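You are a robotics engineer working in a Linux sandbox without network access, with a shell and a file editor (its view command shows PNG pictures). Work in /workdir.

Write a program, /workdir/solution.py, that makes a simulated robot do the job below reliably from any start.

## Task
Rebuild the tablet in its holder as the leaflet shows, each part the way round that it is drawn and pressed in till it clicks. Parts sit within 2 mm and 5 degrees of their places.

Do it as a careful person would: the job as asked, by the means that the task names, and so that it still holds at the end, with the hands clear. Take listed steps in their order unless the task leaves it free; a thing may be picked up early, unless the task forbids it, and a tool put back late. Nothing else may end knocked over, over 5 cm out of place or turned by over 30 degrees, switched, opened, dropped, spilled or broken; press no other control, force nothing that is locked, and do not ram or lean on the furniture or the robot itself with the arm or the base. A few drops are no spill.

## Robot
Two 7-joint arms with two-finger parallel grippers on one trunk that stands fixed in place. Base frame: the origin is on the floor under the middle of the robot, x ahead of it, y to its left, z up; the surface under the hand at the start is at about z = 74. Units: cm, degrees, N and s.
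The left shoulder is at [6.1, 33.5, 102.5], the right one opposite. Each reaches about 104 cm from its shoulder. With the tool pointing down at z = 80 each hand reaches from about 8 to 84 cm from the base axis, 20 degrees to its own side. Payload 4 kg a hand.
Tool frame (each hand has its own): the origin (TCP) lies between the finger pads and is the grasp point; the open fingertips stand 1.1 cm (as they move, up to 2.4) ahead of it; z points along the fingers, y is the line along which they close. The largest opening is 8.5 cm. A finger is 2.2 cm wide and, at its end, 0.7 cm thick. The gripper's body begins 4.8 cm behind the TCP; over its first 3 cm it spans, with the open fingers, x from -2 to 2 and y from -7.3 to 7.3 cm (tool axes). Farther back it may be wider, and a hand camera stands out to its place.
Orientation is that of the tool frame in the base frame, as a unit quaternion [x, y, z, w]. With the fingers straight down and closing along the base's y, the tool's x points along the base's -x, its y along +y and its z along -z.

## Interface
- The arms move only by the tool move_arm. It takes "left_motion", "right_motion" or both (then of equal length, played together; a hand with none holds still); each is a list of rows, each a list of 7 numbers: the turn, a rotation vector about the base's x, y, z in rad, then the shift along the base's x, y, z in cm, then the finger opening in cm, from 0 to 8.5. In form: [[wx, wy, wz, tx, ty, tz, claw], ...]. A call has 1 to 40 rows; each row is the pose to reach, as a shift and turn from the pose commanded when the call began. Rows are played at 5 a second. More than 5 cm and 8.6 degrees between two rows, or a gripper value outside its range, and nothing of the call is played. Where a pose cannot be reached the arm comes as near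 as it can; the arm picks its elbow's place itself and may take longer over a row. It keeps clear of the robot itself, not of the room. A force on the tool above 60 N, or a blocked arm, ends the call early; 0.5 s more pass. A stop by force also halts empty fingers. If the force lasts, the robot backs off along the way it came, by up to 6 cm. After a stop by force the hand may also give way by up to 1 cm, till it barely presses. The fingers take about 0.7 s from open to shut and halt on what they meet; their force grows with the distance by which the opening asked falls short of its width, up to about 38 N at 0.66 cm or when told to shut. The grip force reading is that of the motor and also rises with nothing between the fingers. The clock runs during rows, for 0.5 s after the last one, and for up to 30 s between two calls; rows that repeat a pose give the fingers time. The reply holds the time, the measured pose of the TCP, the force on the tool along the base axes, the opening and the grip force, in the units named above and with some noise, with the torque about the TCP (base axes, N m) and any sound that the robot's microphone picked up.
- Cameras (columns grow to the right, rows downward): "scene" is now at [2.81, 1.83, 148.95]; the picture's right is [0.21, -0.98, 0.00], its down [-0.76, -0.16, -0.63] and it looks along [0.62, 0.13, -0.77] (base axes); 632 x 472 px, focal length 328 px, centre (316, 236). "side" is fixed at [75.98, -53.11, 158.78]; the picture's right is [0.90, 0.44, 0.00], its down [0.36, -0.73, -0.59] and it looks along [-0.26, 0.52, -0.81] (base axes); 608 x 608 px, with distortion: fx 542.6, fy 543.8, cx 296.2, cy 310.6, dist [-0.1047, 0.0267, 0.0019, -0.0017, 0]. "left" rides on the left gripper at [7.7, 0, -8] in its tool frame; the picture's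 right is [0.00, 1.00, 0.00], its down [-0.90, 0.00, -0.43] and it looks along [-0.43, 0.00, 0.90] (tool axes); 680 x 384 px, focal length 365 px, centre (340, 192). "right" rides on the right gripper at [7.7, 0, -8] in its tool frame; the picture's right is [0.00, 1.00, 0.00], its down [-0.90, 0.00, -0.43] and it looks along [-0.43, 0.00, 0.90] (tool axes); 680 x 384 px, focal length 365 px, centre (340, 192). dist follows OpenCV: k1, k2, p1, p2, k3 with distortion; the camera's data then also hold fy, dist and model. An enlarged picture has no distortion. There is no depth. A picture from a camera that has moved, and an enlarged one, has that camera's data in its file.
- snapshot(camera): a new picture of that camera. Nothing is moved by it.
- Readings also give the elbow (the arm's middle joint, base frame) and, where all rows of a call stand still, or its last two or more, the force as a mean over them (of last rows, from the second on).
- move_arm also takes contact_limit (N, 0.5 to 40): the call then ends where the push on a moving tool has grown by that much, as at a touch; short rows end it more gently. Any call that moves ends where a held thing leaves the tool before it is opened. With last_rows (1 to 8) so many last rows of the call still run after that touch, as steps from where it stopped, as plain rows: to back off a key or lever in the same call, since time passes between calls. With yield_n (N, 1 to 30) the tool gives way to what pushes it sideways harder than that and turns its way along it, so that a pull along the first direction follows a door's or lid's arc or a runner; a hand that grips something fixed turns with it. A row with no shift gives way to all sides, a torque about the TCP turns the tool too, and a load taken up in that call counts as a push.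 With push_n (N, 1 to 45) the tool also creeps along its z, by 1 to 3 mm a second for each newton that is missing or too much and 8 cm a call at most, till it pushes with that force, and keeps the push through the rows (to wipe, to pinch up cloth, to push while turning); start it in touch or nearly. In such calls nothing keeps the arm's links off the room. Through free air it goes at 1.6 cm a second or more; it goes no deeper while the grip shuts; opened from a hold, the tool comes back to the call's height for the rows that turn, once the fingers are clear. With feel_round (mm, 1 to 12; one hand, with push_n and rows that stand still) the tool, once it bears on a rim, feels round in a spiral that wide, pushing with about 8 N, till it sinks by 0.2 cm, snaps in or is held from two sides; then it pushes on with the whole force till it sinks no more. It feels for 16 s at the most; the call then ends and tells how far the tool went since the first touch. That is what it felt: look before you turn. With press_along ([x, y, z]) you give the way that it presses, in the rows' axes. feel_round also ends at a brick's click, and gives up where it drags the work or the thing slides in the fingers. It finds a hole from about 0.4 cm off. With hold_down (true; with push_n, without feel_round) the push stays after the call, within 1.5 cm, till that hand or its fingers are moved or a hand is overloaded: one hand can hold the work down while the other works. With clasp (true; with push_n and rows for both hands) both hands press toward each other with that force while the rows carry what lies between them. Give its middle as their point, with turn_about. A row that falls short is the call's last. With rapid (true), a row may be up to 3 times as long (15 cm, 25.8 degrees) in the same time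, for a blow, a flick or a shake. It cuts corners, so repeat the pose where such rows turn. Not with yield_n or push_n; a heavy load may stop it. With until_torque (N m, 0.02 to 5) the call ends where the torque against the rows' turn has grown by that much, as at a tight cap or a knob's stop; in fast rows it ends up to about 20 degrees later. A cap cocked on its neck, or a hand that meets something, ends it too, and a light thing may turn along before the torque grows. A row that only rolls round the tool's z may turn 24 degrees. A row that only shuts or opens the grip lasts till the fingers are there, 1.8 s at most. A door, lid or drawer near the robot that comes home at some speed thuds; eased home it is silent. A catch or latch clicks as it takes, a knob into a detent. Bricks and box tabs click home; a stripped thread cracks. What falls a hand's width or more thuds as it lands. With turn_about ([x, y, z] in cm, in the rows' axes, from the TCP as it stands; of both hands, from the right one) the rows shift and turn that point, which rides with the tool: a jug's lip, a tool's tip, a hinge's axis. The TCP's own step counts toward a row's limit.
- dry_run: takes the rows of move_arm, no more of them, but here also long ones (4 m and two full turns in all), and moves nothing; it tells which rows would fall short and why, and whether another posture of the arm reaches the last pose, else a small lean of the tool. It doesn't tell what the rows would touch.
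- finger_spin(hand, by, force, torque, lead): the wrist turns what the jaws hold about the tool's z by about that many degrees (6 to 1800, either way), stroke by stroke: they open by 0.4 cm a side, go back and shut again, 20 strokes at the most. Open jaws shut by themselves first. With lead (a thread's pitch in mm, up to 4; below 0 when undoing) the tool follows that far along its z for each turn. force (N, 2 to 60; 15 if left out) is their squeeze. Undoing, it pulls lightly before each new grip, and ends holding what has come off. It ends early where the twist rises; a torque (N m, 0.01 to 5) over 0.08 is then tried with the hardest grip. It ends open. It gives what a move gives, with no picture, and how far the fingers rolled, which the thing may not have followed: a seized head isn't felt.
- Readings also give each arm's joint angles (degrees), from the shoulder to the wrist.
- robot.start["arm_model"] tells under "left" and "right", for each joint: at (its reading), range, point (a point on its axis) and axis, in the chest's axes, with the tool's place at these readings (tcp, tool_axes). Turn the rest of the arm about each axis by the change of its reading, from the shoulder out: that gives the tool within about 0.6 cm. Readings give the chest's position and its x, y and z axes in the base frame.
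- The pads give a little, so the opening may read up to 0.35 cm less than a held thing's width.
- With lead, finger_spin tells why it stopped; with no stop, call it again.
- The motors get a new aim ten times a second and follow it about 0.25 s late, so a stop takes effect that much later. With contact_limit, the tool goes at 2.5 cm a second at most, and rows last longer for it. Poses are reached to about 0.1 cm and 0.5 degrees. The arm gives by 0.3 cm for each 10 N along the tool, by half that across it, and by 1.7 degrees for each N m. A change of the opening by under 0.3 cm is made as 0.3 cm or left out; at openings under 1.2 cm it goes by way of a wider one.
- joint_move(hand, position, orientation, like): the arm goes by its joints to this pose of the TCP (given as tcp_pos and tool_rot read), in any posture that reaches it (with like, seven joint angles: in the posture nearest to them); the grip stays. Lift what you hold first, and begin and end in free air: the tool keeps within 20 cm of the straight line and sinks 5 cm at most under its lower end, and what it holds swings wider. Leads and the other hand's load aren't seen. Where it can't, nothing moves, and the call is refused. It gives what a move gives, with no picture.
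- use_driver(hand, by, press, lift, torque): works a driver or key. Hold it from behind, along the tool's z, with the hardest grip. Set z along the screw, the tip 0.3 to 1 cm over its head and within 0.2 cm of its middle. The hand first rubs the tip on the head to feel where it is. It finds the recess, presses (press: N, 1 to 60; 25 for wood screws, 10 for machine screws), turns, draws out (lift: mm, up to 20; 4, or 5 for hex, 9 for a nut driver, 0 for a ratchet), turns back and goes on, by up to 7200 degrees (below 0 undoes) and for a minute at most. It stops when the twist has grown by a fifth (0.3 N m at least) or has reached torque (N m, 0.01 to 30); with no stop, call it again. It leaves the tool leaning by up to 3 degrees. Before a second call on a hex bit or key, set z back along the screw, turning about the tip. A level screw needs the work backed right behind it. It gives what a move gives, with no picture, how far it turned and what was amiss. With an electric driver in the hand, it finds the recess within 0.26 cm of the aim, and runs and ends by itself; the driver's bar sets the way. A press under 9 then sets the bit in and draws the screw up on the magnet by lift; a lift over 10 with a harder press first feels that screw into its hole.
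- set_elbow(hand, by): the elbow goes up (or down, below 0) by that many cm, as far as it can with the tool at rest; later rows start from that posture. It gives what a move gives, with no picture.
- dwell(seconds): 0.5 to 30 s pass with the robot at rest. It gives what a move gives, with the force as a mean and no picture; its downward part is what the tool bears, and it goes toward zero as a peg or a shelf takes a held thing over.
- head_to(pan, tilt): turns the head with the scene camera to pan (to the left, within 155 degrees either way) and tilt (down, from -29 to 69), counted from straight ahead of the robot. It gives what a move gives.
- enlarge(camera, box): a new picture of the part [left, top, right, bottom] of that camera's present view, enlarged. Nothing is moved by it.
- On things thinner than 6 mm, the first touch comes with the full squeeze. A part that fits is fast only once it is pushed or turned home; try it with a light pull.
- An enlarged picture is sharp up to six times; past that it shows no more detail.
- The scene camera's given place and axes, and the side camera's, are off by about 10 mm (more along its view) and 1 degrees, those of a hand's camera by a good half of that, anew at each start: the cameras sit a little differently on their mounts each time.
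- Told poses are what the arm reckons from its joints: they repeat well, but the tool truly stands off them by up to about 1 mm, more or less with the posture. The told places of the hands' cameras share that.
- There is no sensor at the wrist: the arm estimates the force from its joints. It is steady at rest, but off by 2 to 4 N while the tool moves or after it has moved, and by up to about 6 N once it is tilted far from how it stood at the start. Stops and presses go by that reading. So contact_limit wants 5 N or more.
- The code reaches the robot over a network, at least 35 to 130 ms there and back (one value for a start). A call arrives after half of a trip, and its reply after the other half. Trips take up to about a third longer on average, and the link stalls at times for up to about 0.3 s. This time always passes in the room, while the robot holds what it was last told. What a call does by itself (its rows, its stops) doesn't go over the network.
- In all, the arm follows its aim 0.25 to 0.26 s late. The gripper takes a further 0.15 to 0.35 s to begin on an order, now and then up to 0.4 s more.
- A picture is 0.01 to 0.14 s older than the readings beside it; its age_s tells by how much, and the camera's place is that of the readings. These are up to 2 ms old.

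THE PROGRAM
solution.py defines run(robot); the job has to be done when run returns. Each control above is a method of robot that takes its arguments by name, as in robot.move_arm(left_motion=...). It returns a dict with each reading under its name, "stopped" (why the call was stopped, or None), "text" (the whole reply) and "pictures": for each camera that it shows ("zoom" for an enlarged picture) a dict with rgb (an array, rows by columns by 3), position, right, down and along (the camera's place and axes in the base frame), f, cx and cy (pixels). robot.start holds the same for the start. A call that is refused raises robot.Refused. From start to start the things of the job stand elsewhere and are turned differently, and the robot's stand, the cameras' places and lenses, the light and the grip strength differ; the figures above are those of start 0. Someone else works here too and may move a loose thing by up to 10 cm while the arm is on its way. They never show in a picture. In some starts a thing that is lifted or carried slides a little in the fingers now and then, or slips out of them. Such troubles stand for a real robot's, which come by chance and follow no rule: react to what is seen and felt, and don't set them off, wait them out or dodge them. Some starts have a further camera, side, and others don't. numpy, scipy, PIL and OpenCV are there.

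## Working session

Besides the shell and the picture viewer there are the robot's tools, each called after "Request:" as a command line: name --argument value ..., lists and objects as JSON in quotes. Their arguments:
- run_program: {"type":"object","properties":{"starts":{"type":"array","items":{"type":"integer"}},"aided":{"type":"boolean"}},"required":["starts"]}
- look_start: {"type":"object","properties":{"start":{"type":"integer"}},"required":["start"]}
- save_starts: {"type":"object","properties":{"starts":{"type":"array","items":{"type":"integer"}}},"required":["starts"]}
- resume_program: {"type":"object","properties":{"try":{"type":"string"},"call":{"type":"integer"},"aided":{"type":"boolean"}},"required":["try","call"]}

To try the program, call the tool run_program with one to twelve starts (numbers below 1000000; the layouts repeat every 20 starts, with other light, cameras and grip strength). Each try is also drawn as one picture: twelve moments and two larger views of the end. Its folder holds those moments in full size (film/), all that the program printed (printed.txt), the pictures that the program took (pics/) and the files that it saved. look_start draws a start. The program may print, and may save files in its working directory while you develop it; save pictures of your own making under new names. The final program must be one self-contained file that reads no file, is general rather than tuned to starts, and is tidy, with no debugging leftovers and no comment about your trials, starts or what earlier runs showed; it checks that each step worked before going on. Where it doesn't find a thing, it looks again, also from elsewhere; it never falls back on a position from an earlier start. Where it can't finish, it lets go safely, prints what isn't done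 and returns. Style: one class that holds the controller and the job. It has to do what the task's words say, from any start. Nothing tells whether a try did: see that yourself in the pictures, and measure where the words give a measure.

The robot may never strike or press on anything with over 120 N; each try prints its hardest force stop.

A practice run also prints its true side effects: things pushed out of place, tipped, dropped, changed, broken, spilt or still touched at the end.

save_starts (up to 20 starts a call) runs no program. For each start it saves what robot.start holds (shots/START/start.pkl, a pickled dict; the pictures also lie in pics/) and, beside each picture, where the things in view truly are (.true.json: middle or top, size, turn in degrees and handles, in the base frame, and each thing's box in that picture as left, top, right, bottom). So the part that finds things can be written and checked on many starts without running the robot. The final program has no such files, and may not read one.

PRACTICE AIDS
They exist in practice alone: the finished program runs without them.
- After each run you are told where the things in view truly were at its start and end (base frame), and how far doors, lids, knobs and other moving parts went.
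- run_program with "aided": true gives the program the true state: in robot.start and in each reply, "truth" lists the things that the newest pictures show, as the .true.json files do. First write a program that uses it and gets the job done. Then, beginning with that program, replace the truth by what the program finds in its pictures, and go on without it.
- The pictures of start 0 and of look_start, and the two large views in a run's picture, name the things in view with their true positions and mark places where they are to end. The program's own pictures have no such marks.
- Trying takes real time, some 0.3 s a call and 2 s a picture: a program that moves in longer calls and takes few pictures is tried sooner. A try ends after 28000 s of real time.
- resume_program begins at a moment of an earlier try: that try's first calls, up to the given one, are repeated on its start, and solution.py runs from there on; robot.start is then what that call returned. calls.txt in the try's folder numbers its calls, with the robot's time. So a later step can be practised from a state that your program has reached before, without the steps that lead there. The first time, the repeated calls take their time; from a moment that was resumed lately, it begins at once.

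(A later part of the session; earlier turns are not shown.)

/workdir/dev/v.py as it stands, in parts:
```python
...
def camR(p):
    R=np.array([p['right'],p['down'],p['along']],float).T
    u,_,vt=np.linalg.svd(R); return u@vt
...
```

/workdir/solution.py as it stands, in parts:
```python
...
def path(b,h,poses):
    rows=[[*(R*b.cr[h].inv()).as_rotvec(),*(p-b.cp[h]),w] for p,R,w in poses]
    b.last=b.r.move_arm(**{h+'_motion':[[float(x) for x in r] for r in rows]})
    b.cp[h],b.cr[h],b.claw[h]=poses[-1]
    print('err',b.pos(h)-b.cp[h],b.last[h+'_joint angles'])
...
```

View /workdir/start0/pics/000_scene.png

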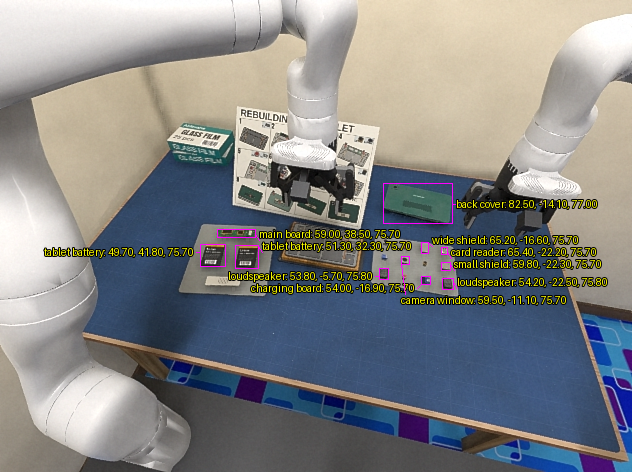

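View /workdir/dev/small.png

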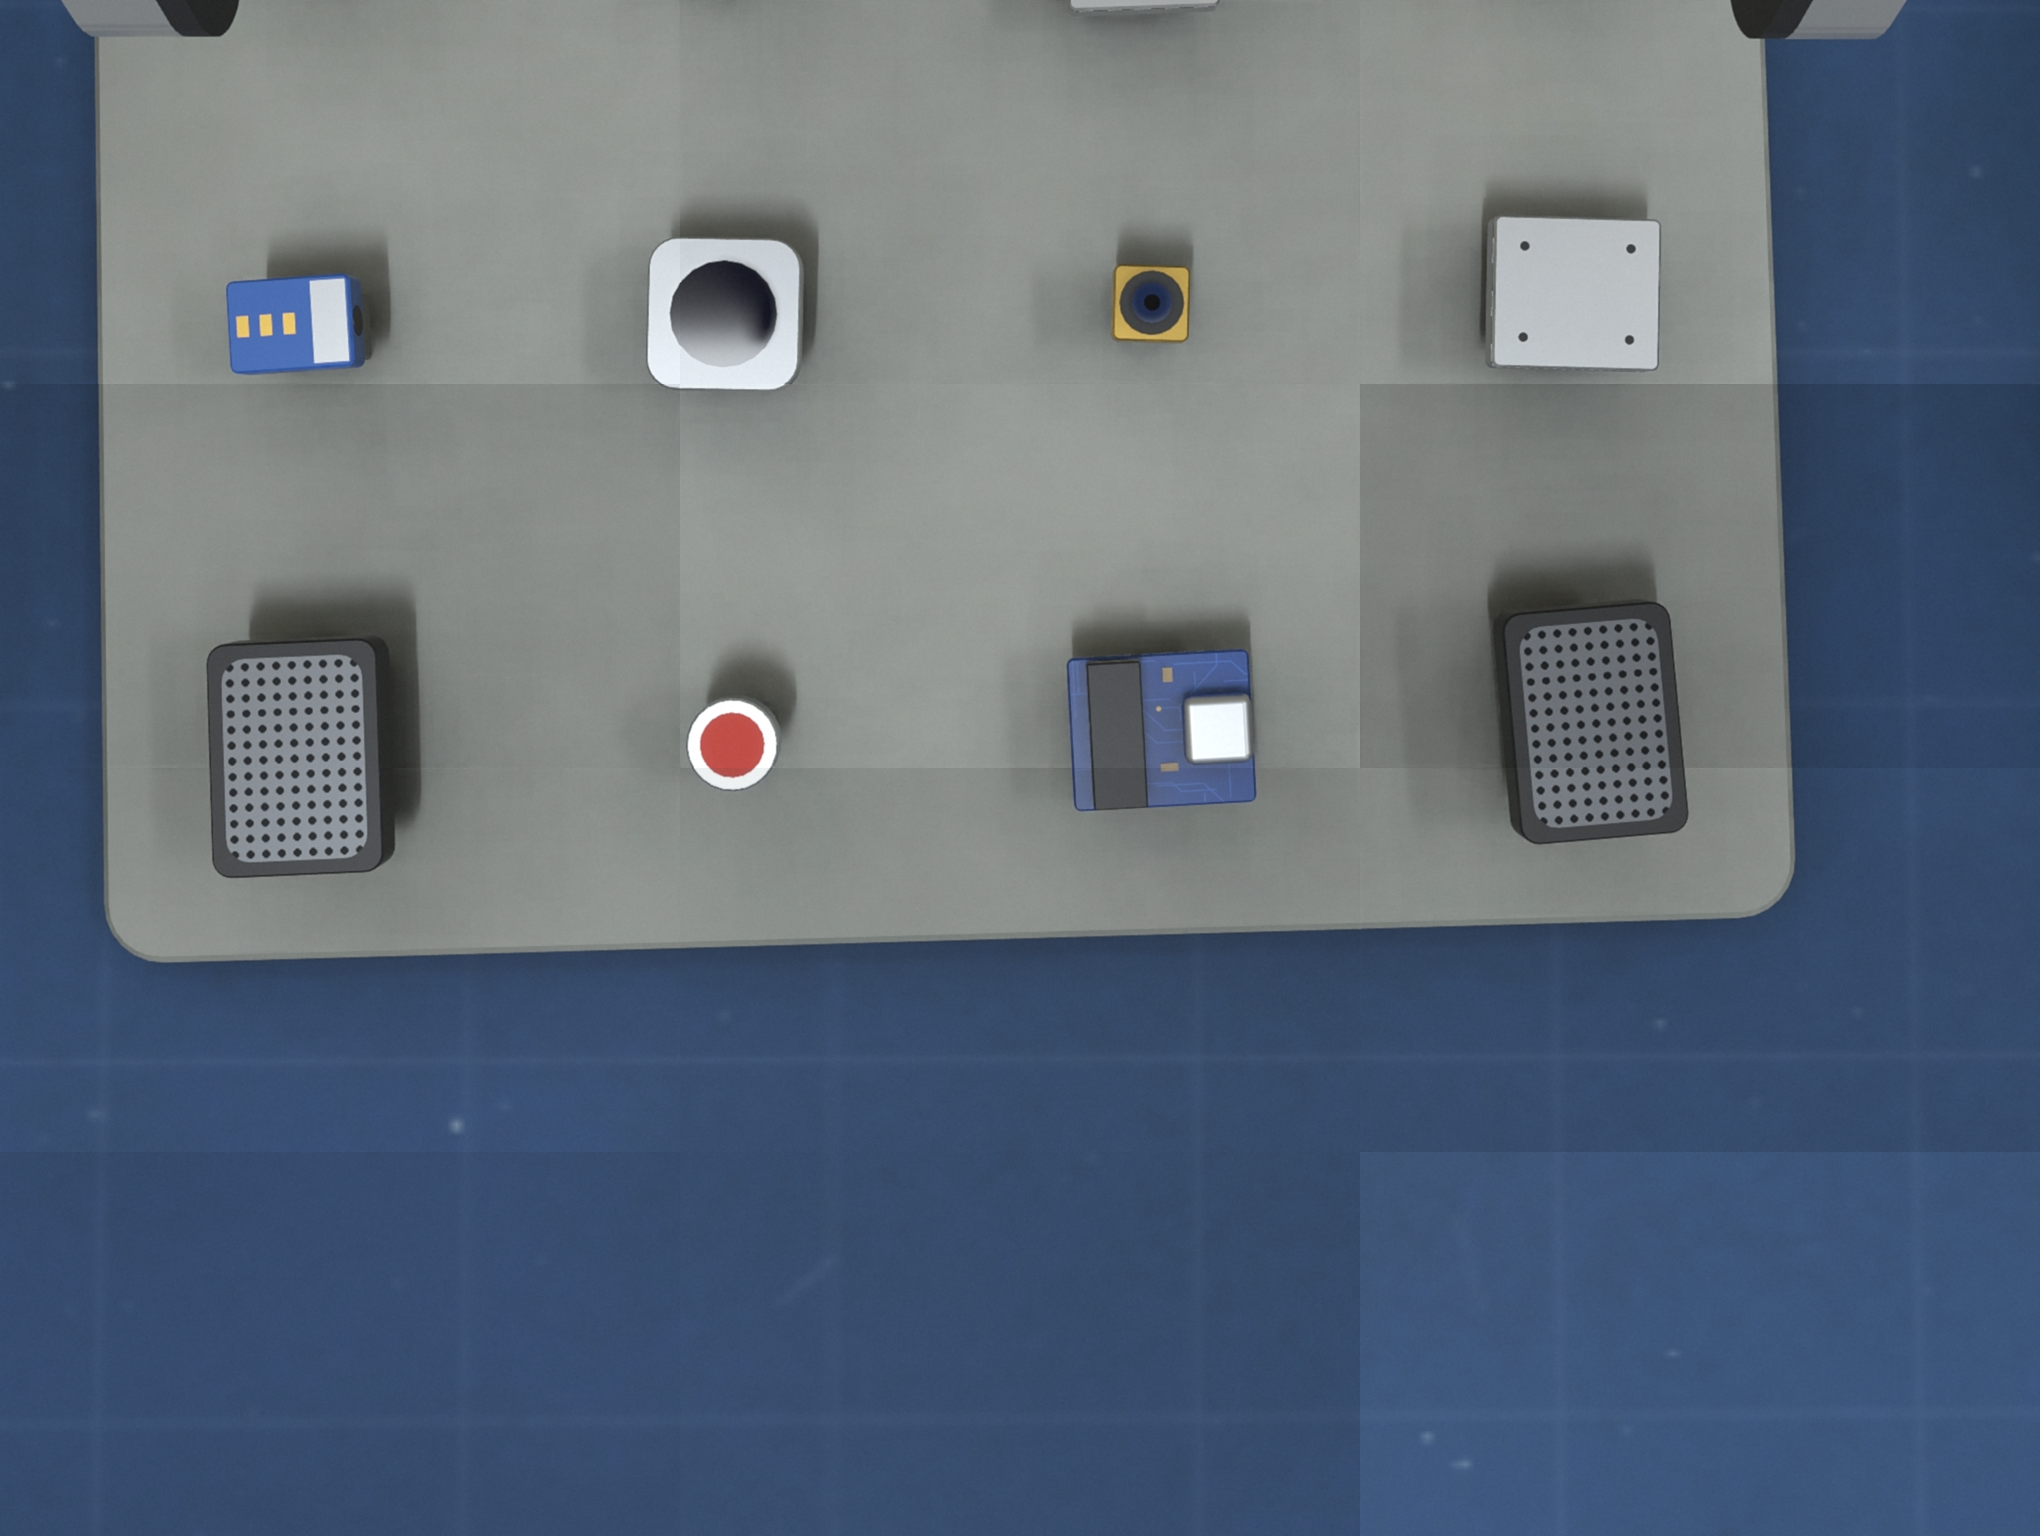

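View /workdir/dev/big.png

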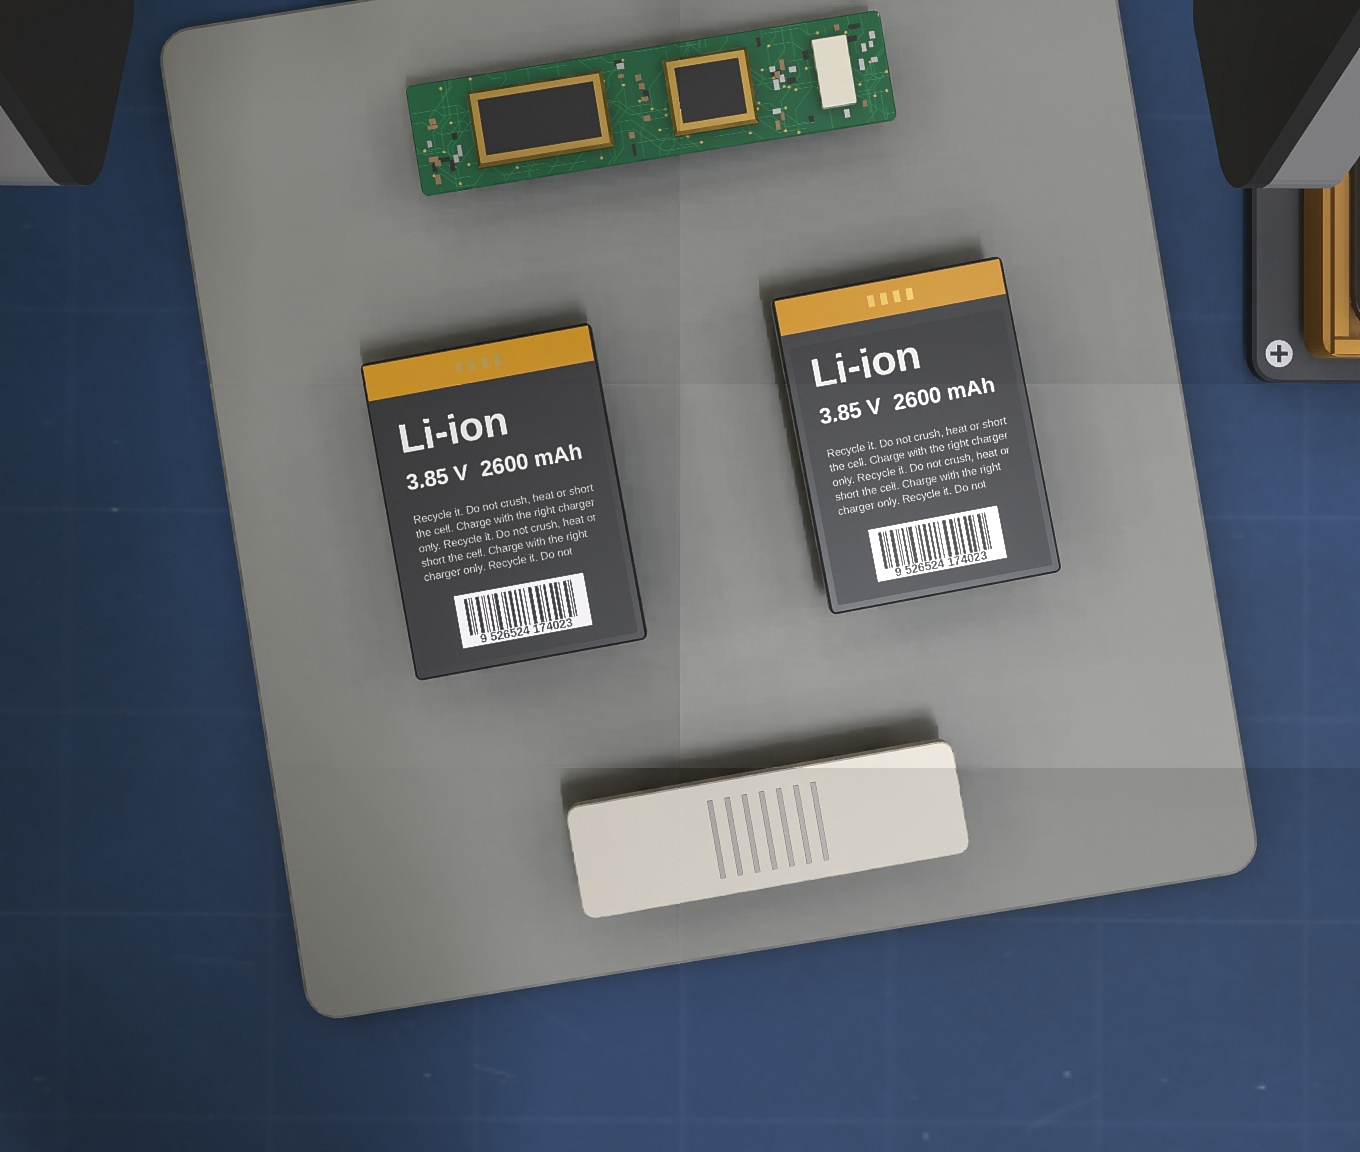

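View /workdir/dev/tablet.png

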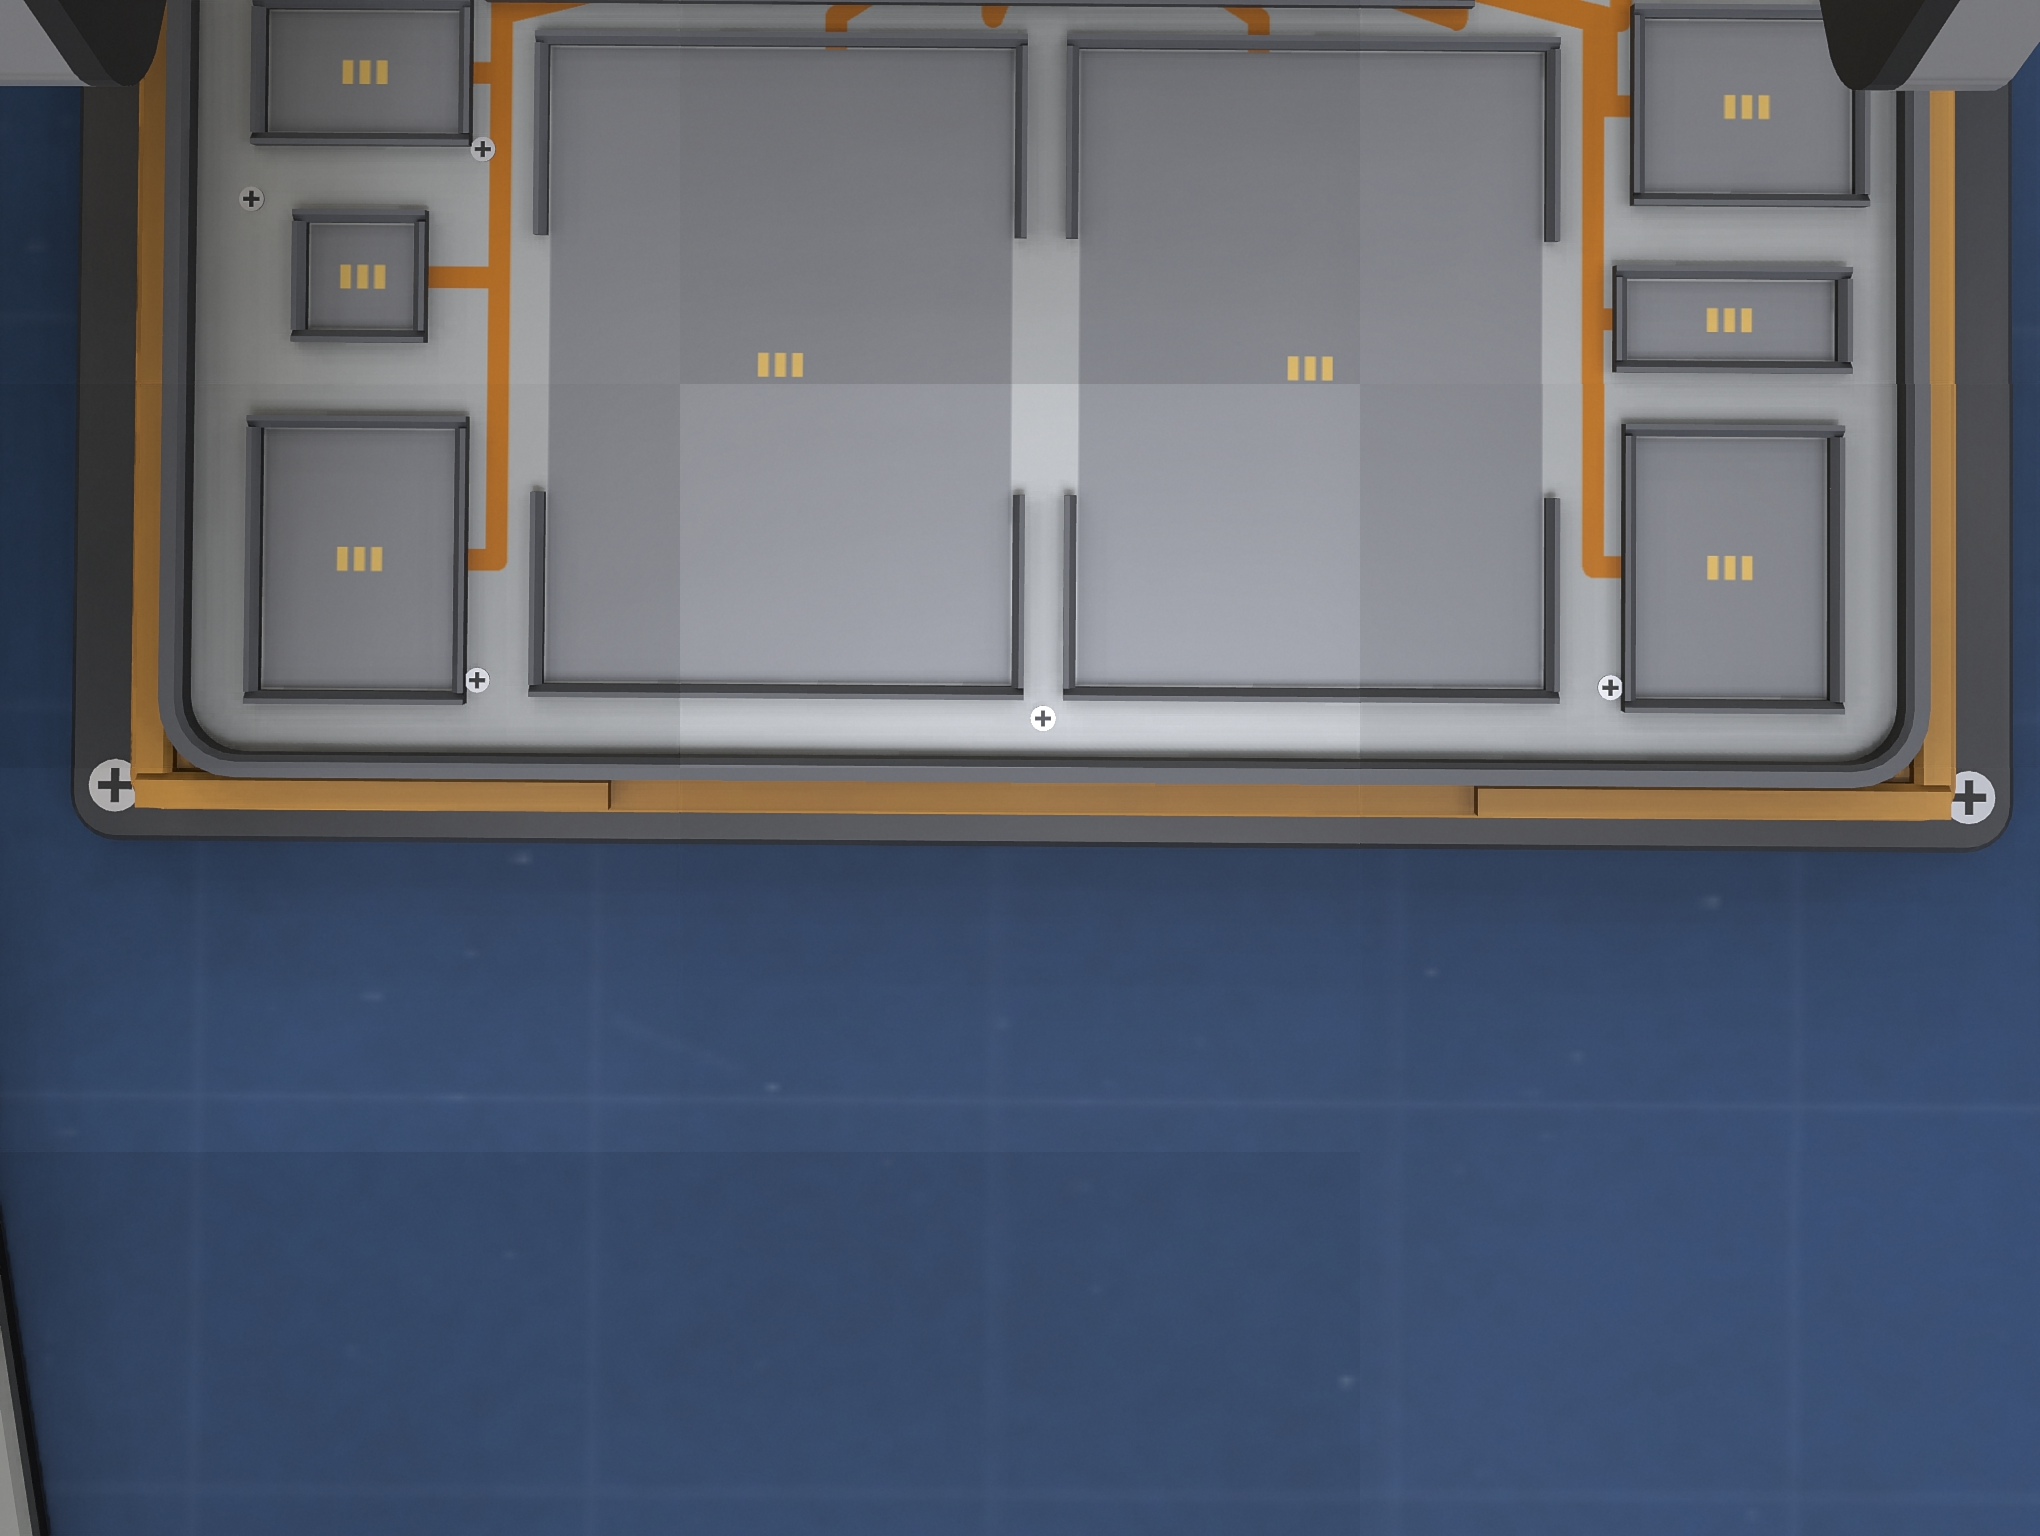

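```bash
cd /workdir && cat dev/m.py dev/ba.py dev/show.py dev/sheet.py; cat shots/0/pics/000_scene.true.json | head -60; cat runs/012_start0/solution.py | tail -50
```

```text
import sys; sys.path.insert(0,'dev')
from v import *
def grid(im,size,res,step=1):
    im=np.ascontiguousarray(im); H,W=im.shape[:2]
    for u in np.arange(-20,20,step):
        x=int(round((W-1)/2+u*res)); cv2.line(im,(x,0),(x,8),(255,255,0),1); cv2.putText(im,'%g'%u,(x-6,20),0,0.35,(255,255,0),1)
        y=int(round((H-1)/2-u*res)); cv2.line(im,(0,y),(8,y),(255,255,0),1); cv2.putText(im,'%g'%u,(10,y+4),0,0.35,(255,255,0),1)
    return im
cL=np.load('dev/cam0_left.npy'); cR=np.load('dev/cam0_right.npy')
if __name__=='__main__':
    D=pickle.load(open('runs/006_start0/out.pkl','rb'))
    a=grid(rect(D['cov_top'],(82.5,-14.1,77.22),-96,(22,14),45,cR),(22,14),45)
    p=pickle.load(open('runs/005_start0/cal.pkl','rb'))[0][1]
    b=grid(rect(p,(56.307+3.9,11.99,76.3),-90,(22,14),45,cL),(22,14),45)
    cv2.imwrite('dev/a.png',np.hstack([a,b])[...,::-1])
import sys; sys.path.insert(0,'dev')
from v import *
np.set_printoptions(precision=3,suppress=True,linewidth=160)
D=pickle.load(open('runs/005_start0/cal.pkl','rb'))
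names='spkR spkL batR batL antenna motor charging reader board largecam headphone smallcam'.split()
p=D[0][1]; X=back(p,marks(p),76); L=X[[0,1,2,3,4,5,6,7,10,11,12,13]]
for hand in ('left','right'):
    V=[d[1] for d in D if d[0]==hand]
    obs=[]
    for p in V:
        m=marks(p); Y=back(p,m,76)
        best=None
        for i in range(len(Y)):
            for j in range(12):
                s=Y[i]-L[j]
                if np.linalg.norm(s)>2.5: continue
                d=np.linalg.norm(Y[:,None]-s-L[None],axis=2); sc=np.clip(0.5-d.min(0),0,None).sum()
                if best is None or sc>best[0]: best=(sc,d)
        d=best[1]; js=np.nonzero(d.min(0)<0.5)[0]; obs.append((js,m[d.argmin(0)[js]]))
    print([len(o[0]) for o in obs])
    def res(x,free):
        P=np.c_[x[7:31].reshape(12,2),np.full(12,x[6])]; r=[]
        for k,(p,(js,m)) in enumerate(zip(V,obs)):
            Q=P
            if free:
                e=x[31+6*k:37+6*k]; c=P.mean(0); Q=Rot.from_rotvec(e[3:]).apply(P-c)+c+e[:3]
                r.append(np.r_[e[:3]/0.03,e[3:]/0.001]*0.15)
            r.append((proj(p,Q[js],x[:6])-m).ravel())
        return np.concatenate(r)
    for free in (0,1):
        x0=np.r_[np.zeros(6),76,L[:,:2].ravel(),np.zeros(6*len(V)*free)]
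        s=least_squares(res,x0,args=(free,),loss='soft_l1',f_scale=0.3,x_scale='jac'); x=s.x
        print(hand,free,'rms',np.sqrt(np.mean(s.fun**2)),np.median(abs(s.fun)),'cam',x[:3],np.degrees(x[3:6]),'z',x[6])
    print(np.c_[x[31:].reshape(-1,6)[:,:3],np.degrees(x[31:].reshape(-1,6)[:,3:])])
    P=x[7:31].reshape(12,2); u=P[0]-P[1]; u/=np.linalg.norm(u); v=np.array([-u[1],u[0]]); c=(P[0]+P[1])/2
    print('mid speakers',c,np.degrees(np.arctan2(u[1],u[0])))
    for n,q in zip(names,P): print(n,np.array([(q-c)@u,(q-c)@v]),end='; ')
    print()
    np.save('dev/cam0_%s.npy'%hand,x[:6])
import sys,pickle,cv2,numpy as np,glob
run=sorted(glob.glob('runs/*'))[-1] if sys.argv[1]=='-' else sys.argv[1]
D=pickle.load(open(run+'/out.pkl','rb')); cols=int(sys.argv[2]); sc=float(sys.argv[3])
names=sys.argv[4:] or list(D)
ims=[]
for n in names:
    im=np.ascontiguousarray(D[n]['rgb'][::-1,::-1,::-1]); im=cv2.resize(im,None,fx=sc,fy=sc,interpolation=cv2.INTER_AREA if sc<1 else cv2.INTER_CUBIC)
    cv2.putText(im,n,(3,14),0,0.5,(0,255,255),1); ims.append(im)
while len(ims)%cols: ims.append(ims[0]*0)
cv2.imwrite('dev/a.png',np.vstack([np.hstack(ims[i:i+cols]) for i in range(0,len(ims),cols)]))
import sys,cv2,numpy as np
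def sheet(files,cols,out,w=None):
    ims=[cv2.imread(f) for f in files]
    if w: ims=[cv2.resize(i,(w,int(i.shape[0]*w/i.shape[1])),interpolation=cv2.INTER_AREA) for i in ims]
    H=max(i.shape[0] for i in ims);W=max(i.shape[1] for i in ims)
    rows=(len(ims)+cols-1)//cols
    S=np.zeros((rows*H,cols*W,3),np.uint8)
    for k,(i,f) in enumerate(zip(ims,files)):
        r,c=divmod(k,cols);S[r*H:r*H+i.shape[0],c*W:c*W+i.shape[1]]=i
        cv2.putText(S,f[-30:],(c*W+3,r*H+14),0,0.45,(0,255,255),1)
    cv2.imwrite(out,S)
if __name__=='__main__':
    sheet(sys.argv[4:],int(sys.argv[2]),sys.argv[1],int(sys.argv[3]) or None)
{"time_s": 0.0, "things": [{"name": "main board", "centre": [59.0, 38.5, 75.7], "size": [11.2, 2.6, 0.4], "yaw": -80.0, "tilt": 0, "foot_top_z": [75.5, 75.9], "box": [217, 229, 255, 237]}, {"name": "large camera", "centre": [65.0, -5.4, 75.8], "size": [1.4, 1.4, 0.6], "yaw": -91.0, "tilt": 0, "foot_top_z": [75.5, 76.1]}, {"name": "small camera", "centre": [59.6, -16.7, 75.8], "size": [1.0, 1.0, 0.5], "yaw": -92.0, "tilt": 0, "foot_top_z": [75.5, 76.0]}, {"name": "card reader", "centre": [65.4, -22.2, 75.7], "size": [2.2, 1.4, 0.4], "yaw": 5.0, "tilt": 0, "foot_top_z": [75.5, 75.9], "box": [441, 247, 447, 254]}, {"name": "vibration motor", "centre": [53.9, -11.3, 75.7], "size": [1.2, 1.2, 0.4], "yaw": -87.0, "tilt": 0, "foot_top_z": [75.5, 75.9]}, {"name": "headphone socket", "centre": [59.4, -5.5, 75.8], "size": [1.6, 1.2, 0.6], "yaw": -86.0, "tilt": 0, "foot_top_z": [75.5, 76.0]}, {"name": "charging board", "centre": [54.0, -16.9, 75.7], "size": [2.4, 2.0, 0.5], "yaw": -87.0, "tilt": 0, "foot_top_z": [75.5, 76.0], "box": [421, 276, 430, 284]}, {"name": "antenna module", "centre": [65.1, -11.0, 75.7], "size": [2.4, 0.9, 0.4], "yaw": 1.0, "tilt": 0, "foot_top_z":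 [75.5, 75.9]}, {"name": "loudspeaker", "centre": [53.8, -5.7, 75.8], "size": [2.2, 3.0, 0.6], "yaw": -88.0, "tilt": 0, "foot_top_z": [75.5, 76.1], "box": [379, 268, 388, 279]}, {"name": "loudspeaker", "centre": [54.2, -22.5, 75.8], "size": [2.2, 3.0, 0.6], "yaw": -85.0, "tilt": 0, "foot_top_z": [75.5, 76.1], "box": [442, 278, 453, 289]}, {"name": "tablet battery", "centre": [49.7, 41.8, 75.7], "size": [5.4, 7.4, 0.5], "yaw": -79.0, "tilt": 0, "foot_top_z": [75.5, 76.0], "box": [200, 244, 225, 266]}, {"name": "tablet battery", "centre": [51.3, 32.3, 75.7], "size": [5.4, 7.4, 0.5], "yaw": -79.0, "tilt": 0, "foot_top_z": [75.5, 76.0], "box": [235, 245, 258, 268]}, {"name": "wide shield", "centre": [65.2, -16.6, 75.7], "size": [3.4, 2.0, 0.4], "yaw": 2.0, "tilt": 0, "foot_top_z": [75.5, 75.9], "box": [421, 242, 428, 253]}, {"name": "small shield", "centre": [59.8, -22.3, 75.7], "size": [2.2, 2.0, 0.4], "yaw": -92.0, "tilt": 0, "foot_top_z": [75.5, 75.9], "box": [441, 262, 450, 270]}, {"name": "back cover", "centre": [82.5, -14.1, 77.0], "size": [20.4, 12.6, 0.8], "yaw": -96.0, "tilt": 0, "foot_top_z": [76.6, 77.4], "box": [383, 183, 452, 223]}, {"name": "camera window", "centre": [59.5, -11.1, 75.7], "size": [2.0, 2.0, 0.4], "yaw": -91.0, "tilt": 0, "foot_top_z": [75.5, 75.9], "box": [401, 256, 409, 264]}]}
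def truth(b,name,k=0):
    t=[x for x in b.last.get('truth',[]) if x['name']==name]
    return [(x['centre'],x['yaw'],x['tilt']) for x in t]
def side(yaw,th):
    c,s=np.cos(np.radians(th)),np.sin(np.radians(th))
    return Rot.from_euler('z',yaw,degrees=True)*Rot.from_matrix(np.array([[0,1,0],[s,0,c],[c,0,-s]]).T)
def path(b,h,poses):
    rows=[[*(R*b.cr[h].inv()).as_rotvec(),*(p-b.cp[h]),w] for p,R,w in poses]
    b.last=b.r.move_arm(**{h+'_motion':[[float(x) for x in r] for r in rows]})
    b.cp[h],b.cr[h],b.claw[h]=poses[-1]
    print('err',b.pos(h)-b.cp[h],b.last[h+'_joint angles'])
def pad(E,yaw,th,w,d):
    # lower pad touches point E, d behind its tip
    R=side(yaw,th); return np.array(E)-R.apply([0,-w/2,tip(w)-d]),R,w
def run(robot):
    b=B(robot)
    h='right'
    b.camto('left',[60,22,100],ori(-30,15))
    C=np.array([82.5,-14.1,0]); yaw=-6; a=np.radians(yaw); V=np.array([np.cos(a),np.sin(a),0]); Z=np.array([0,0,1.])
    E=C-6.3*V+76.75*Z
    p,R,w=pad(E-3*V+5*Z,yaw,36,2.8,1.8); b.go(h,p,R,claw=w,hold=2); b.say(h,'pre'); print(b.last[h+'_joint angles'])
    p,R,w=pad(E-3*V-0.15*Z,yaw,36,2.8,1.8); b.go(h,p,R,step=2)
    p,R,w=pad(E-0.15*Z,yaw,36,2.8,1.8); b.go(h,p,R,step=1,hold=1); b.say(h,'in')
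    b.zoom('left',E,4,'in')
    L=10.8
    def arc(t): t=np.radians(t); return E+L*(1-np.cos(t))*V+L*np.sin(t)*Z
    path(b,h,[pad(arc(17*k/8),yaw,36-19*k/8,2.8,1.8) for k in range(1,9)]); b.say(h,'raised'); print(truth(b,'back cover'))
    path(b,h,[pad(arc(17),yaw,17,w,1.8) for w in (2.4,2.0,1.6,1.2,0.8,0.65,0.65)]); b.go(h,claw=0,hold=3); b.say(h,'shut')
    b.zoom('left',E+3*V+2*Z,3,'shut'); print(truth(b,'back cover'))
    E1=arc(17)+2*Z
    p,R,w=pad(E1,yaw,12,0.65,1.8); b.go(h,p,R,step=0.5)
    T=np.array([60.0,12.06,0]); X=np.array([1.,0,0])
    p,R,w=pad([T[0]-7.5,E1[1],E1[2]],yaw,12,0.65,1.8); b.go(h,p,R,step=2); b.say(h,'back')
    p,R,w=pad([T[0]-7.5,T[1],E1[2]],0,12,0.65,1.8); b.go(h,p,R,step=2); b.say(h,'over'); print(b.last[h+'_joint angles'])
    H=T+6.3*X+76.3*Z
    def arc2(t): t=np.radians(t); return H-12.6*np.cos(t)*X+12.6*np.sin(t)*Z
    p,R,w=pad(arc2(14)+0.6*Z,0,14,0.65,1.8); b.go(h,p,R,step=1,hold=2)
    b.camto('left',[56,30,92],ori(-70,10))
    b.zoom('left',T+77.5*Z,1.5,'above'); print(truth(b,'back cover'))
    b.go(h,rel=[0,0,-0.55],step=0.2,hold=1); b.say(h,'hinge')
    b.zoom('left',H+[0,9,0],5,'hinge')
    path(b,h,[pad(arc2(14),0,14,w,1.8) for w in (0.65,1.0,1.4,1.8,2.2,2.6,3.0,3.0)]); b.say(h,'open')
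    b.zoom('left',T+77.5*Z,1.5,'open'); print(truth(b,'back cover'))
    path(b,h,[pad(arc2(14-5*k/8),0,14+36*k/8,3.0,1.8) for k in range(1,9)])
    b.zoom('left',T+77.5*Z,1.5,'steep'); print(truth(b,'back cover'))
    path(b,h,[pad(arc2(9-8*k/12),0,50,3.0,1.8-1.8*k/12) for k in range(1,13)]); b.say(h,'out')
    b.go(h,rel=[-1.5,0,0],step=0.3); b.go(h,rel=[-3,-10,10])
    b.zoom('left',T+77*Z,1.5,'end'); print(truth(b,'back cover'))
    b.zoom('left',T+[-5,10,76.5],6,'end2');b.zoom('left',T+[5,10,76.5],6,'end3')
```

```bash
cd /workdir && cat dev/top.py; python3 - <<'E'
import pickle,json,glob,numpy as np
from scipy.spatial.transform import Rotation as Rot
np.set_printoptions(precision=2,suppress=True,linewidth=200)
for s in range(20):
    d=pickle.load(open(f'shots/{s}/start.pkl','rb'))
    T={}
    for f in glob.glob(f'shots/{s}/pics/*.true.json'):
        for t in json.load(open(f))['things']: T[t['name']+('' if t['name'] not in('loudspeaker','tablet battery') else '')]=t
    m=[]
    for h in('left','right'):
        R=Rot.from_quat(d[h+'_tool_rot']); p=d['pictures'][h]
        m.append(R.inv().apply(np.array(p['position'])-d[h+'_tcp_pos']))
    g=lambda n:(T[n]['centre'][:2],T[n]['yaw']) if n in T else None
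    print(s,list(d['pictures']),m[0],m[1],'L',d['left_tcp_pos'],'R',d['right_tcp_pos'],'board',g('main board'),'scam',g('small camera'),'cover',g('back cover'))
print(d.keys()); print(d['pictures']['left'].keys())
E
```

```text
import sys; sys.path.insert(0,'dev')
from v import *
ims=[]
for s in range(20):
    d=pickle.load(open(f'shots/{s}/start.pkl','rb'))
    res=3.6; ctr=(72,2,75.5); size=(110,76)
    p=d['pictures']['scene']
    im=rect(p,ctr,-90,size,res)
    for hnd in ('left','right'):
        q=dict(d['pictures'][hnd]); rgb=q['rgb'].copy(); rgb[245:,:235]=0; rgb[245:,445:]=0; q['rgb']=np.maximum(rgb,0)
        r=rect(q,ctr,-90,size,res); m=cv2.erode((r.min(2)>0).astype(np.uint8),np.ones((3,3)))>0; im[m]=r[m]
    im=np.ascontiguousarray(im)
    for y0 in (33.5,-33.5):
        cv2.circle(im,(int(im.shape[1]/2-(y0-ctr[1])*res),int(im.shape[0]/2-(6.1-ctr[0])*res)),int(73*res),(255,255,0),1)
    cv2.putText(im,str(s),(3,15),0,0.6,(255,0,0),2); ims.append(im)
S=np.vstack([np.hstack(ims[i:i+5]) for i in range(0,20,5)]); cv2.imwrite('dev/a.png',S[...,::-1])
0 ['scene', 'right', 'left', 'side'] [ 7.6  -0.02 -7.99] [ 7.6   0.02 -7.97] L [44.39, 11.99, 107.44] R [49.53, -22.27, 103.7] board ([59.0, 38.5], -80.0) scam ([59.6, -16.7], -92.0) cover ([82.5, -14.1], -96.0)
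1 ['scene', 'right', 'left', 'side'] [ 7.52 -0.08 -7.68] [ 7.66 -0.05 -7.96] L [37.6, -0.89, 109.51] R [44.71, -43.93, 103.16] board ([66.3, 23.0], -91.0) scam ([56.1, -33.0], -83.0) cover ([78.3, -28.9], -114.0)
2 ['scene', 'right', 'left', 'side'] [ 7.69  0.09 -7.98] [ 7.71  0.08 -7.99] L [37.57, 2.5, 101.71] R [42.89, -41.98, 109.85] board ([60.8, 27.7], -87.0) scam ([51.1, -28.5], -100.0) cover ([82.1, -26.7], -102.0)
3 ['scene', 'right', 'left', 'side'] [ 7.63 -0.06 -7.98] [ 7.63 -0.06 -7.98] L [52.49, 13.92, 100.34] R [48.86, -39.26, 104.44] board ([68.0, 34.2], -115.0) scam ([62.2, -25.6], -115.0) cover ([86.9, -15.6], -90.0)
4 ['scene', 'right', 'left', 'side'] [ 7.75  0.08 -8.  ] [ 7.77  0.05 -7.97] L [37.48, 2.56, 100.89] R [48.2, -37.26, 106.64] board ([67.8, 30.0], -75.0) scam ([51.1, -33.0], -62.0) cover ([77.6, -30.0], -116.0)
5 ['scene', 'right', 'left', 'side'] [ 7.73 -0.06 -7.99] [ 7.73 -0.07 -7.98] L [45.43, 7.18, 108.54] R [50.68, -36.97, 103.41] board ([72.8, 27.2], -88.0) scam ([62.9, -32.8], -92.0) cover ([85.6, -28.1], -85.0)
6 ['scene', 'right', 'left', 'side'] [ 7.63  0.03 -7.98] [ 7.65  0.04 -7.97] L [50.04, 21.1, 102.74] R [48.55, -24.48, 105.28] board ([77.4, 39.7], -81.0) scam ([62.2, -18.2], -126.0) cover ([96.5, -13.5], -114.0)
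7 ['scene', 'right', 'left', 'side'] [ 7.76  0.03 -7.96] [ 7.7   0.   -7.97] L [53.69, 8.45, 99.64] R [50.14, -38.6, 104.09] board ([72.1, 28.0], -94.0) scam ([58.4, -31.2], -62.0) cover ([85.7, -23.4], -73.0)
8 ['scene', 'right', 'left', 'side'] [ 7.6   0.03 -8.  ] [ 7.62 -0.   -7.97] L [37.63, 0.97, 102.1] R [50.5, -47.79, 104.85] board ([73.4, 26.0], -88.0) scam ([54.8, -36.7], -109.0) cover ([80.7, -30.1], -102.0)
9 ['scene', 'right', 'left', 'side'] [ 7.66  0.06 -7.97] [ 7.7   0.06 -7.98] L [52.09, 15.54, 103.97] R [48.12, -25.33, 107.64] board ([72.7, 40.2], -94.0) scam ([70.0, -18.0], -96.0) cover ([95.9, -10.2], -79.0)
10 ['scene', 'right', 'left', 'side'] [ 7.75 -0.08 -8.  ] [ 7.71 -0.07 -7.97] L [51.61, 17.0, 101.89] R [48.35, -24.74, 104.83] board ([73.3, 40.0], -84.0) scam ([59.1, -19.4], -71.0) cover ([83.3, -9.5], -85.0)
11 ['scene', 'right', 'left', 'side'] [ 7.6   0.06 -7.98] [ 7.63  0.08 -7.96] L [54.33, 1.71, 106.02] R [47.07, -41.48, 106.21] board ([64.4, 24.6], -105.0) scam ([62.0, -33.4], -94.0) cover ([81.3, -29.4], -100.0)
12 ['scene', 'right', 'left', 'side'] [ 7.69 -0.09 -7.97] [ 7.66 -0.08 -7.96] L [37.64, 0.68, 101.1] R [50.55, -39.05, 100.32] board ([74.3, 28.1], -87.0) scam ([50.5, -30.8], -100.0) cover ([73.9, -28.3], -114.0)
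13 ['scene', 'right', 'left', 'side'] [ 7.69 -0.06 -7.98] [ 7.69 -0.07 -7.99] L [45.14, 8.73, 103.14] R [45.89, -29.11, 103.53] board ([78.6, 41.5], -62.0) scam ([62.6, -25.7], -114.0) cover ([91.7, -22.3], -75.0)
14 ['scene', 'right', 'left', 'side'] [ 7.7  -0.08 -7.99] [ 7.68 -0.06 -7.97] L [37.55, -2.16, 98.94] R [48.6, -39.51, 98.98] board ([63.0, 27.6], -84.0) scam ([55.4, -34.8], -119.0) cover ([80.2, -29.2], -99.0)
15 ['scene', 'right', 'left', 'side'] [ 7.74 -0.08 -7.94] [ 7.62 -0.01 -7.97] L [54.3, -0.37, 108.23] R [45.57, -42.86, 109.82] board ([78.3, 28.2], -93.0) scam ([54.1, -33.6], -92.0) cover ([83.5, -34.7], -63.0)
16 ['scene', 'right', 'left', 'side'] [ 7.63  0.02 -7.99] [ 7.63  0.03 -7.99] L [44.04, 13.17, 107.65] R [45.2, -30.26, 107.71] board ([62.3, 39.1], -101.0) scam ([50.8, -18.1], -110.0) cover ([71.1, -23.8], -89.0)
17 ['scene', 'right', 'left', 'side'] [ 7.61  0.05 -7.95] [ 7.66  0.02 -7.98] L [45.43, 7.26, 105.53] R [47.57, -26.33, 102.89] board ([63.4, 33.2], -102.0) scam ([55.1, -21.6], -126.0) cover ([79.1, -18.5], -92.0)
18 ['scene', 'right', 'left', 'side'] [ 7.63  0.04 -8.01] [ 7.69  0.07 -7.97] L [54.31, 1.26, 108.1] R [52.24, -44.18, 100.9] board ([69.4, 29.7], -98.0) scam ([61.8, -31.9], -91.0) cover ([80.5, -29.5], -79.0)
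19 ['scene', 'right', 'left', 'side'] [ 7.78  0.1  -7.97] [ 7.75  0.06 -7.98] L [53.02, 11.89, 100.68] R [48.15, -40.18, 102.39] board ([65.3, 39.6], -63.0) scam ([55.7, -25.2], -90.0) cover ([84.3, -13.9], -73.0)
dict_keys(['stopped', 'text', 'time_s', 'left_tcp_pos', 'left_tool_rot', 'left_force', 'left_torque', 'left_grip_width', 'left_grip_force', 'left_joint angles', 'left_elbow', 'right_tcp_pos', 'right_tool_rot', 'right_force', 'right_torque', 'right_grip_width', 'right_grip_force', 'right_joint angles', 'right_elbow', 'chest position', 'chest axes', 'pictures', 'arm_model'])
dict_keys(['position', 'right', 'down', 'along', 'f', 'cx', 'cy', 'age_s', 'rgb'])
```

View /workdir/start0/pics/000_side.png

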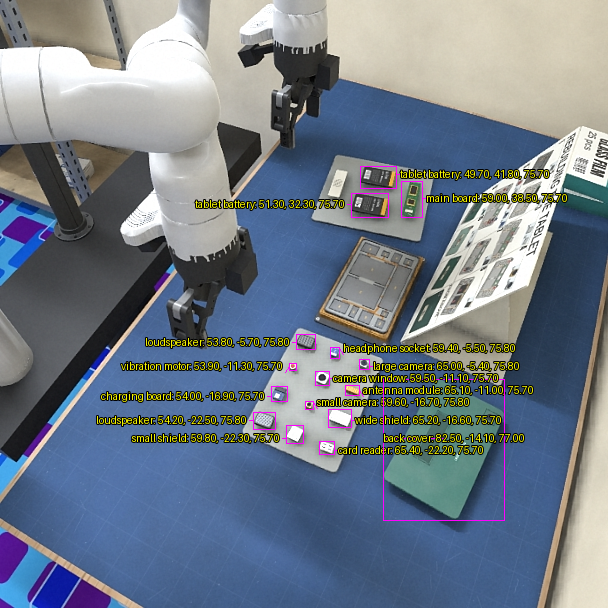

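```bash
cd /workdir && python3 - <<'E'
import sys; sys.path.insert(0,'dev')
from v import *
d=pickle.load(open('shots/0/start.pkl','rb')); p=d['pictures']['side']
im=p['rgb'].copy(); K=np.array([[p['f'],0,p['cx']],[0,p['fy'],p['cy']],[0,0,1]])
def pr(X):
    R=camR(p); c=(np.array(X,float)-p['position'])@R
    return cv2.projectPoints(c.reshape(-1,3),np.zeros(3),np.zeros(3),K,np.array(p['dist']))[0].reshape(-1,2)
im=cv2.resize(im,None,fx=3,fy=3,interpolation=cv2.INTER_CUBIC)
for h in('left','right'):
    for X,c in((d[h+'_tcp_pos'],(255,0,0)),(d['pictures'][h]['position'],(0,255,0))):
        u=pr(X)[0]*3; cv2.circle(im,(int(u[0]),int(u[1])),5,c,-1)
cv2.imwrite('dev/a.png',im[0:1100,300:1100,::-1])
E
python3 dev/top.py; cp dev/a.png dev/b.png; python3 - <<'E'
import sys; sys.path.insert(0,'/workdir/dev')
import os; os.chdir('/workdir')
from v import *
d=pickle.load(open('shots/0/start.pkl','rb')); p=d['pictures']['side']
im=p['rgb'].copy(); K=np.array([[p['f'],0,p['cx']],[0,p['fy'],p['cy']],[0,0,1]])
def pr(X):
    R=camR(p); c=(np.array(X,float)-p['position'])@R
    return cv2.projectPoints(c.reshape(-1,3),np.zeros(3),np.zeros(3),K,np.array(p['dist']))[0].reshape(-1,2)
im=cv2.resize(im,None,fx=2,fy=2,interpolation=cv2.INTER_CUBIC)
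for h in('left','right'):
    for X,c in((d[h+'_tcp_pos'],(255,0,0)),(d['pictures'][h]['position'],(0,255,0))):
        u=pr(X)[0]*2; cv2.circle(im,(int(u[0]),int(u[1])),4,c,-1)
cv2.imwrite('dev/a.png',im[0:730,200:730,::-1])
E
```

```text
(no output)
```

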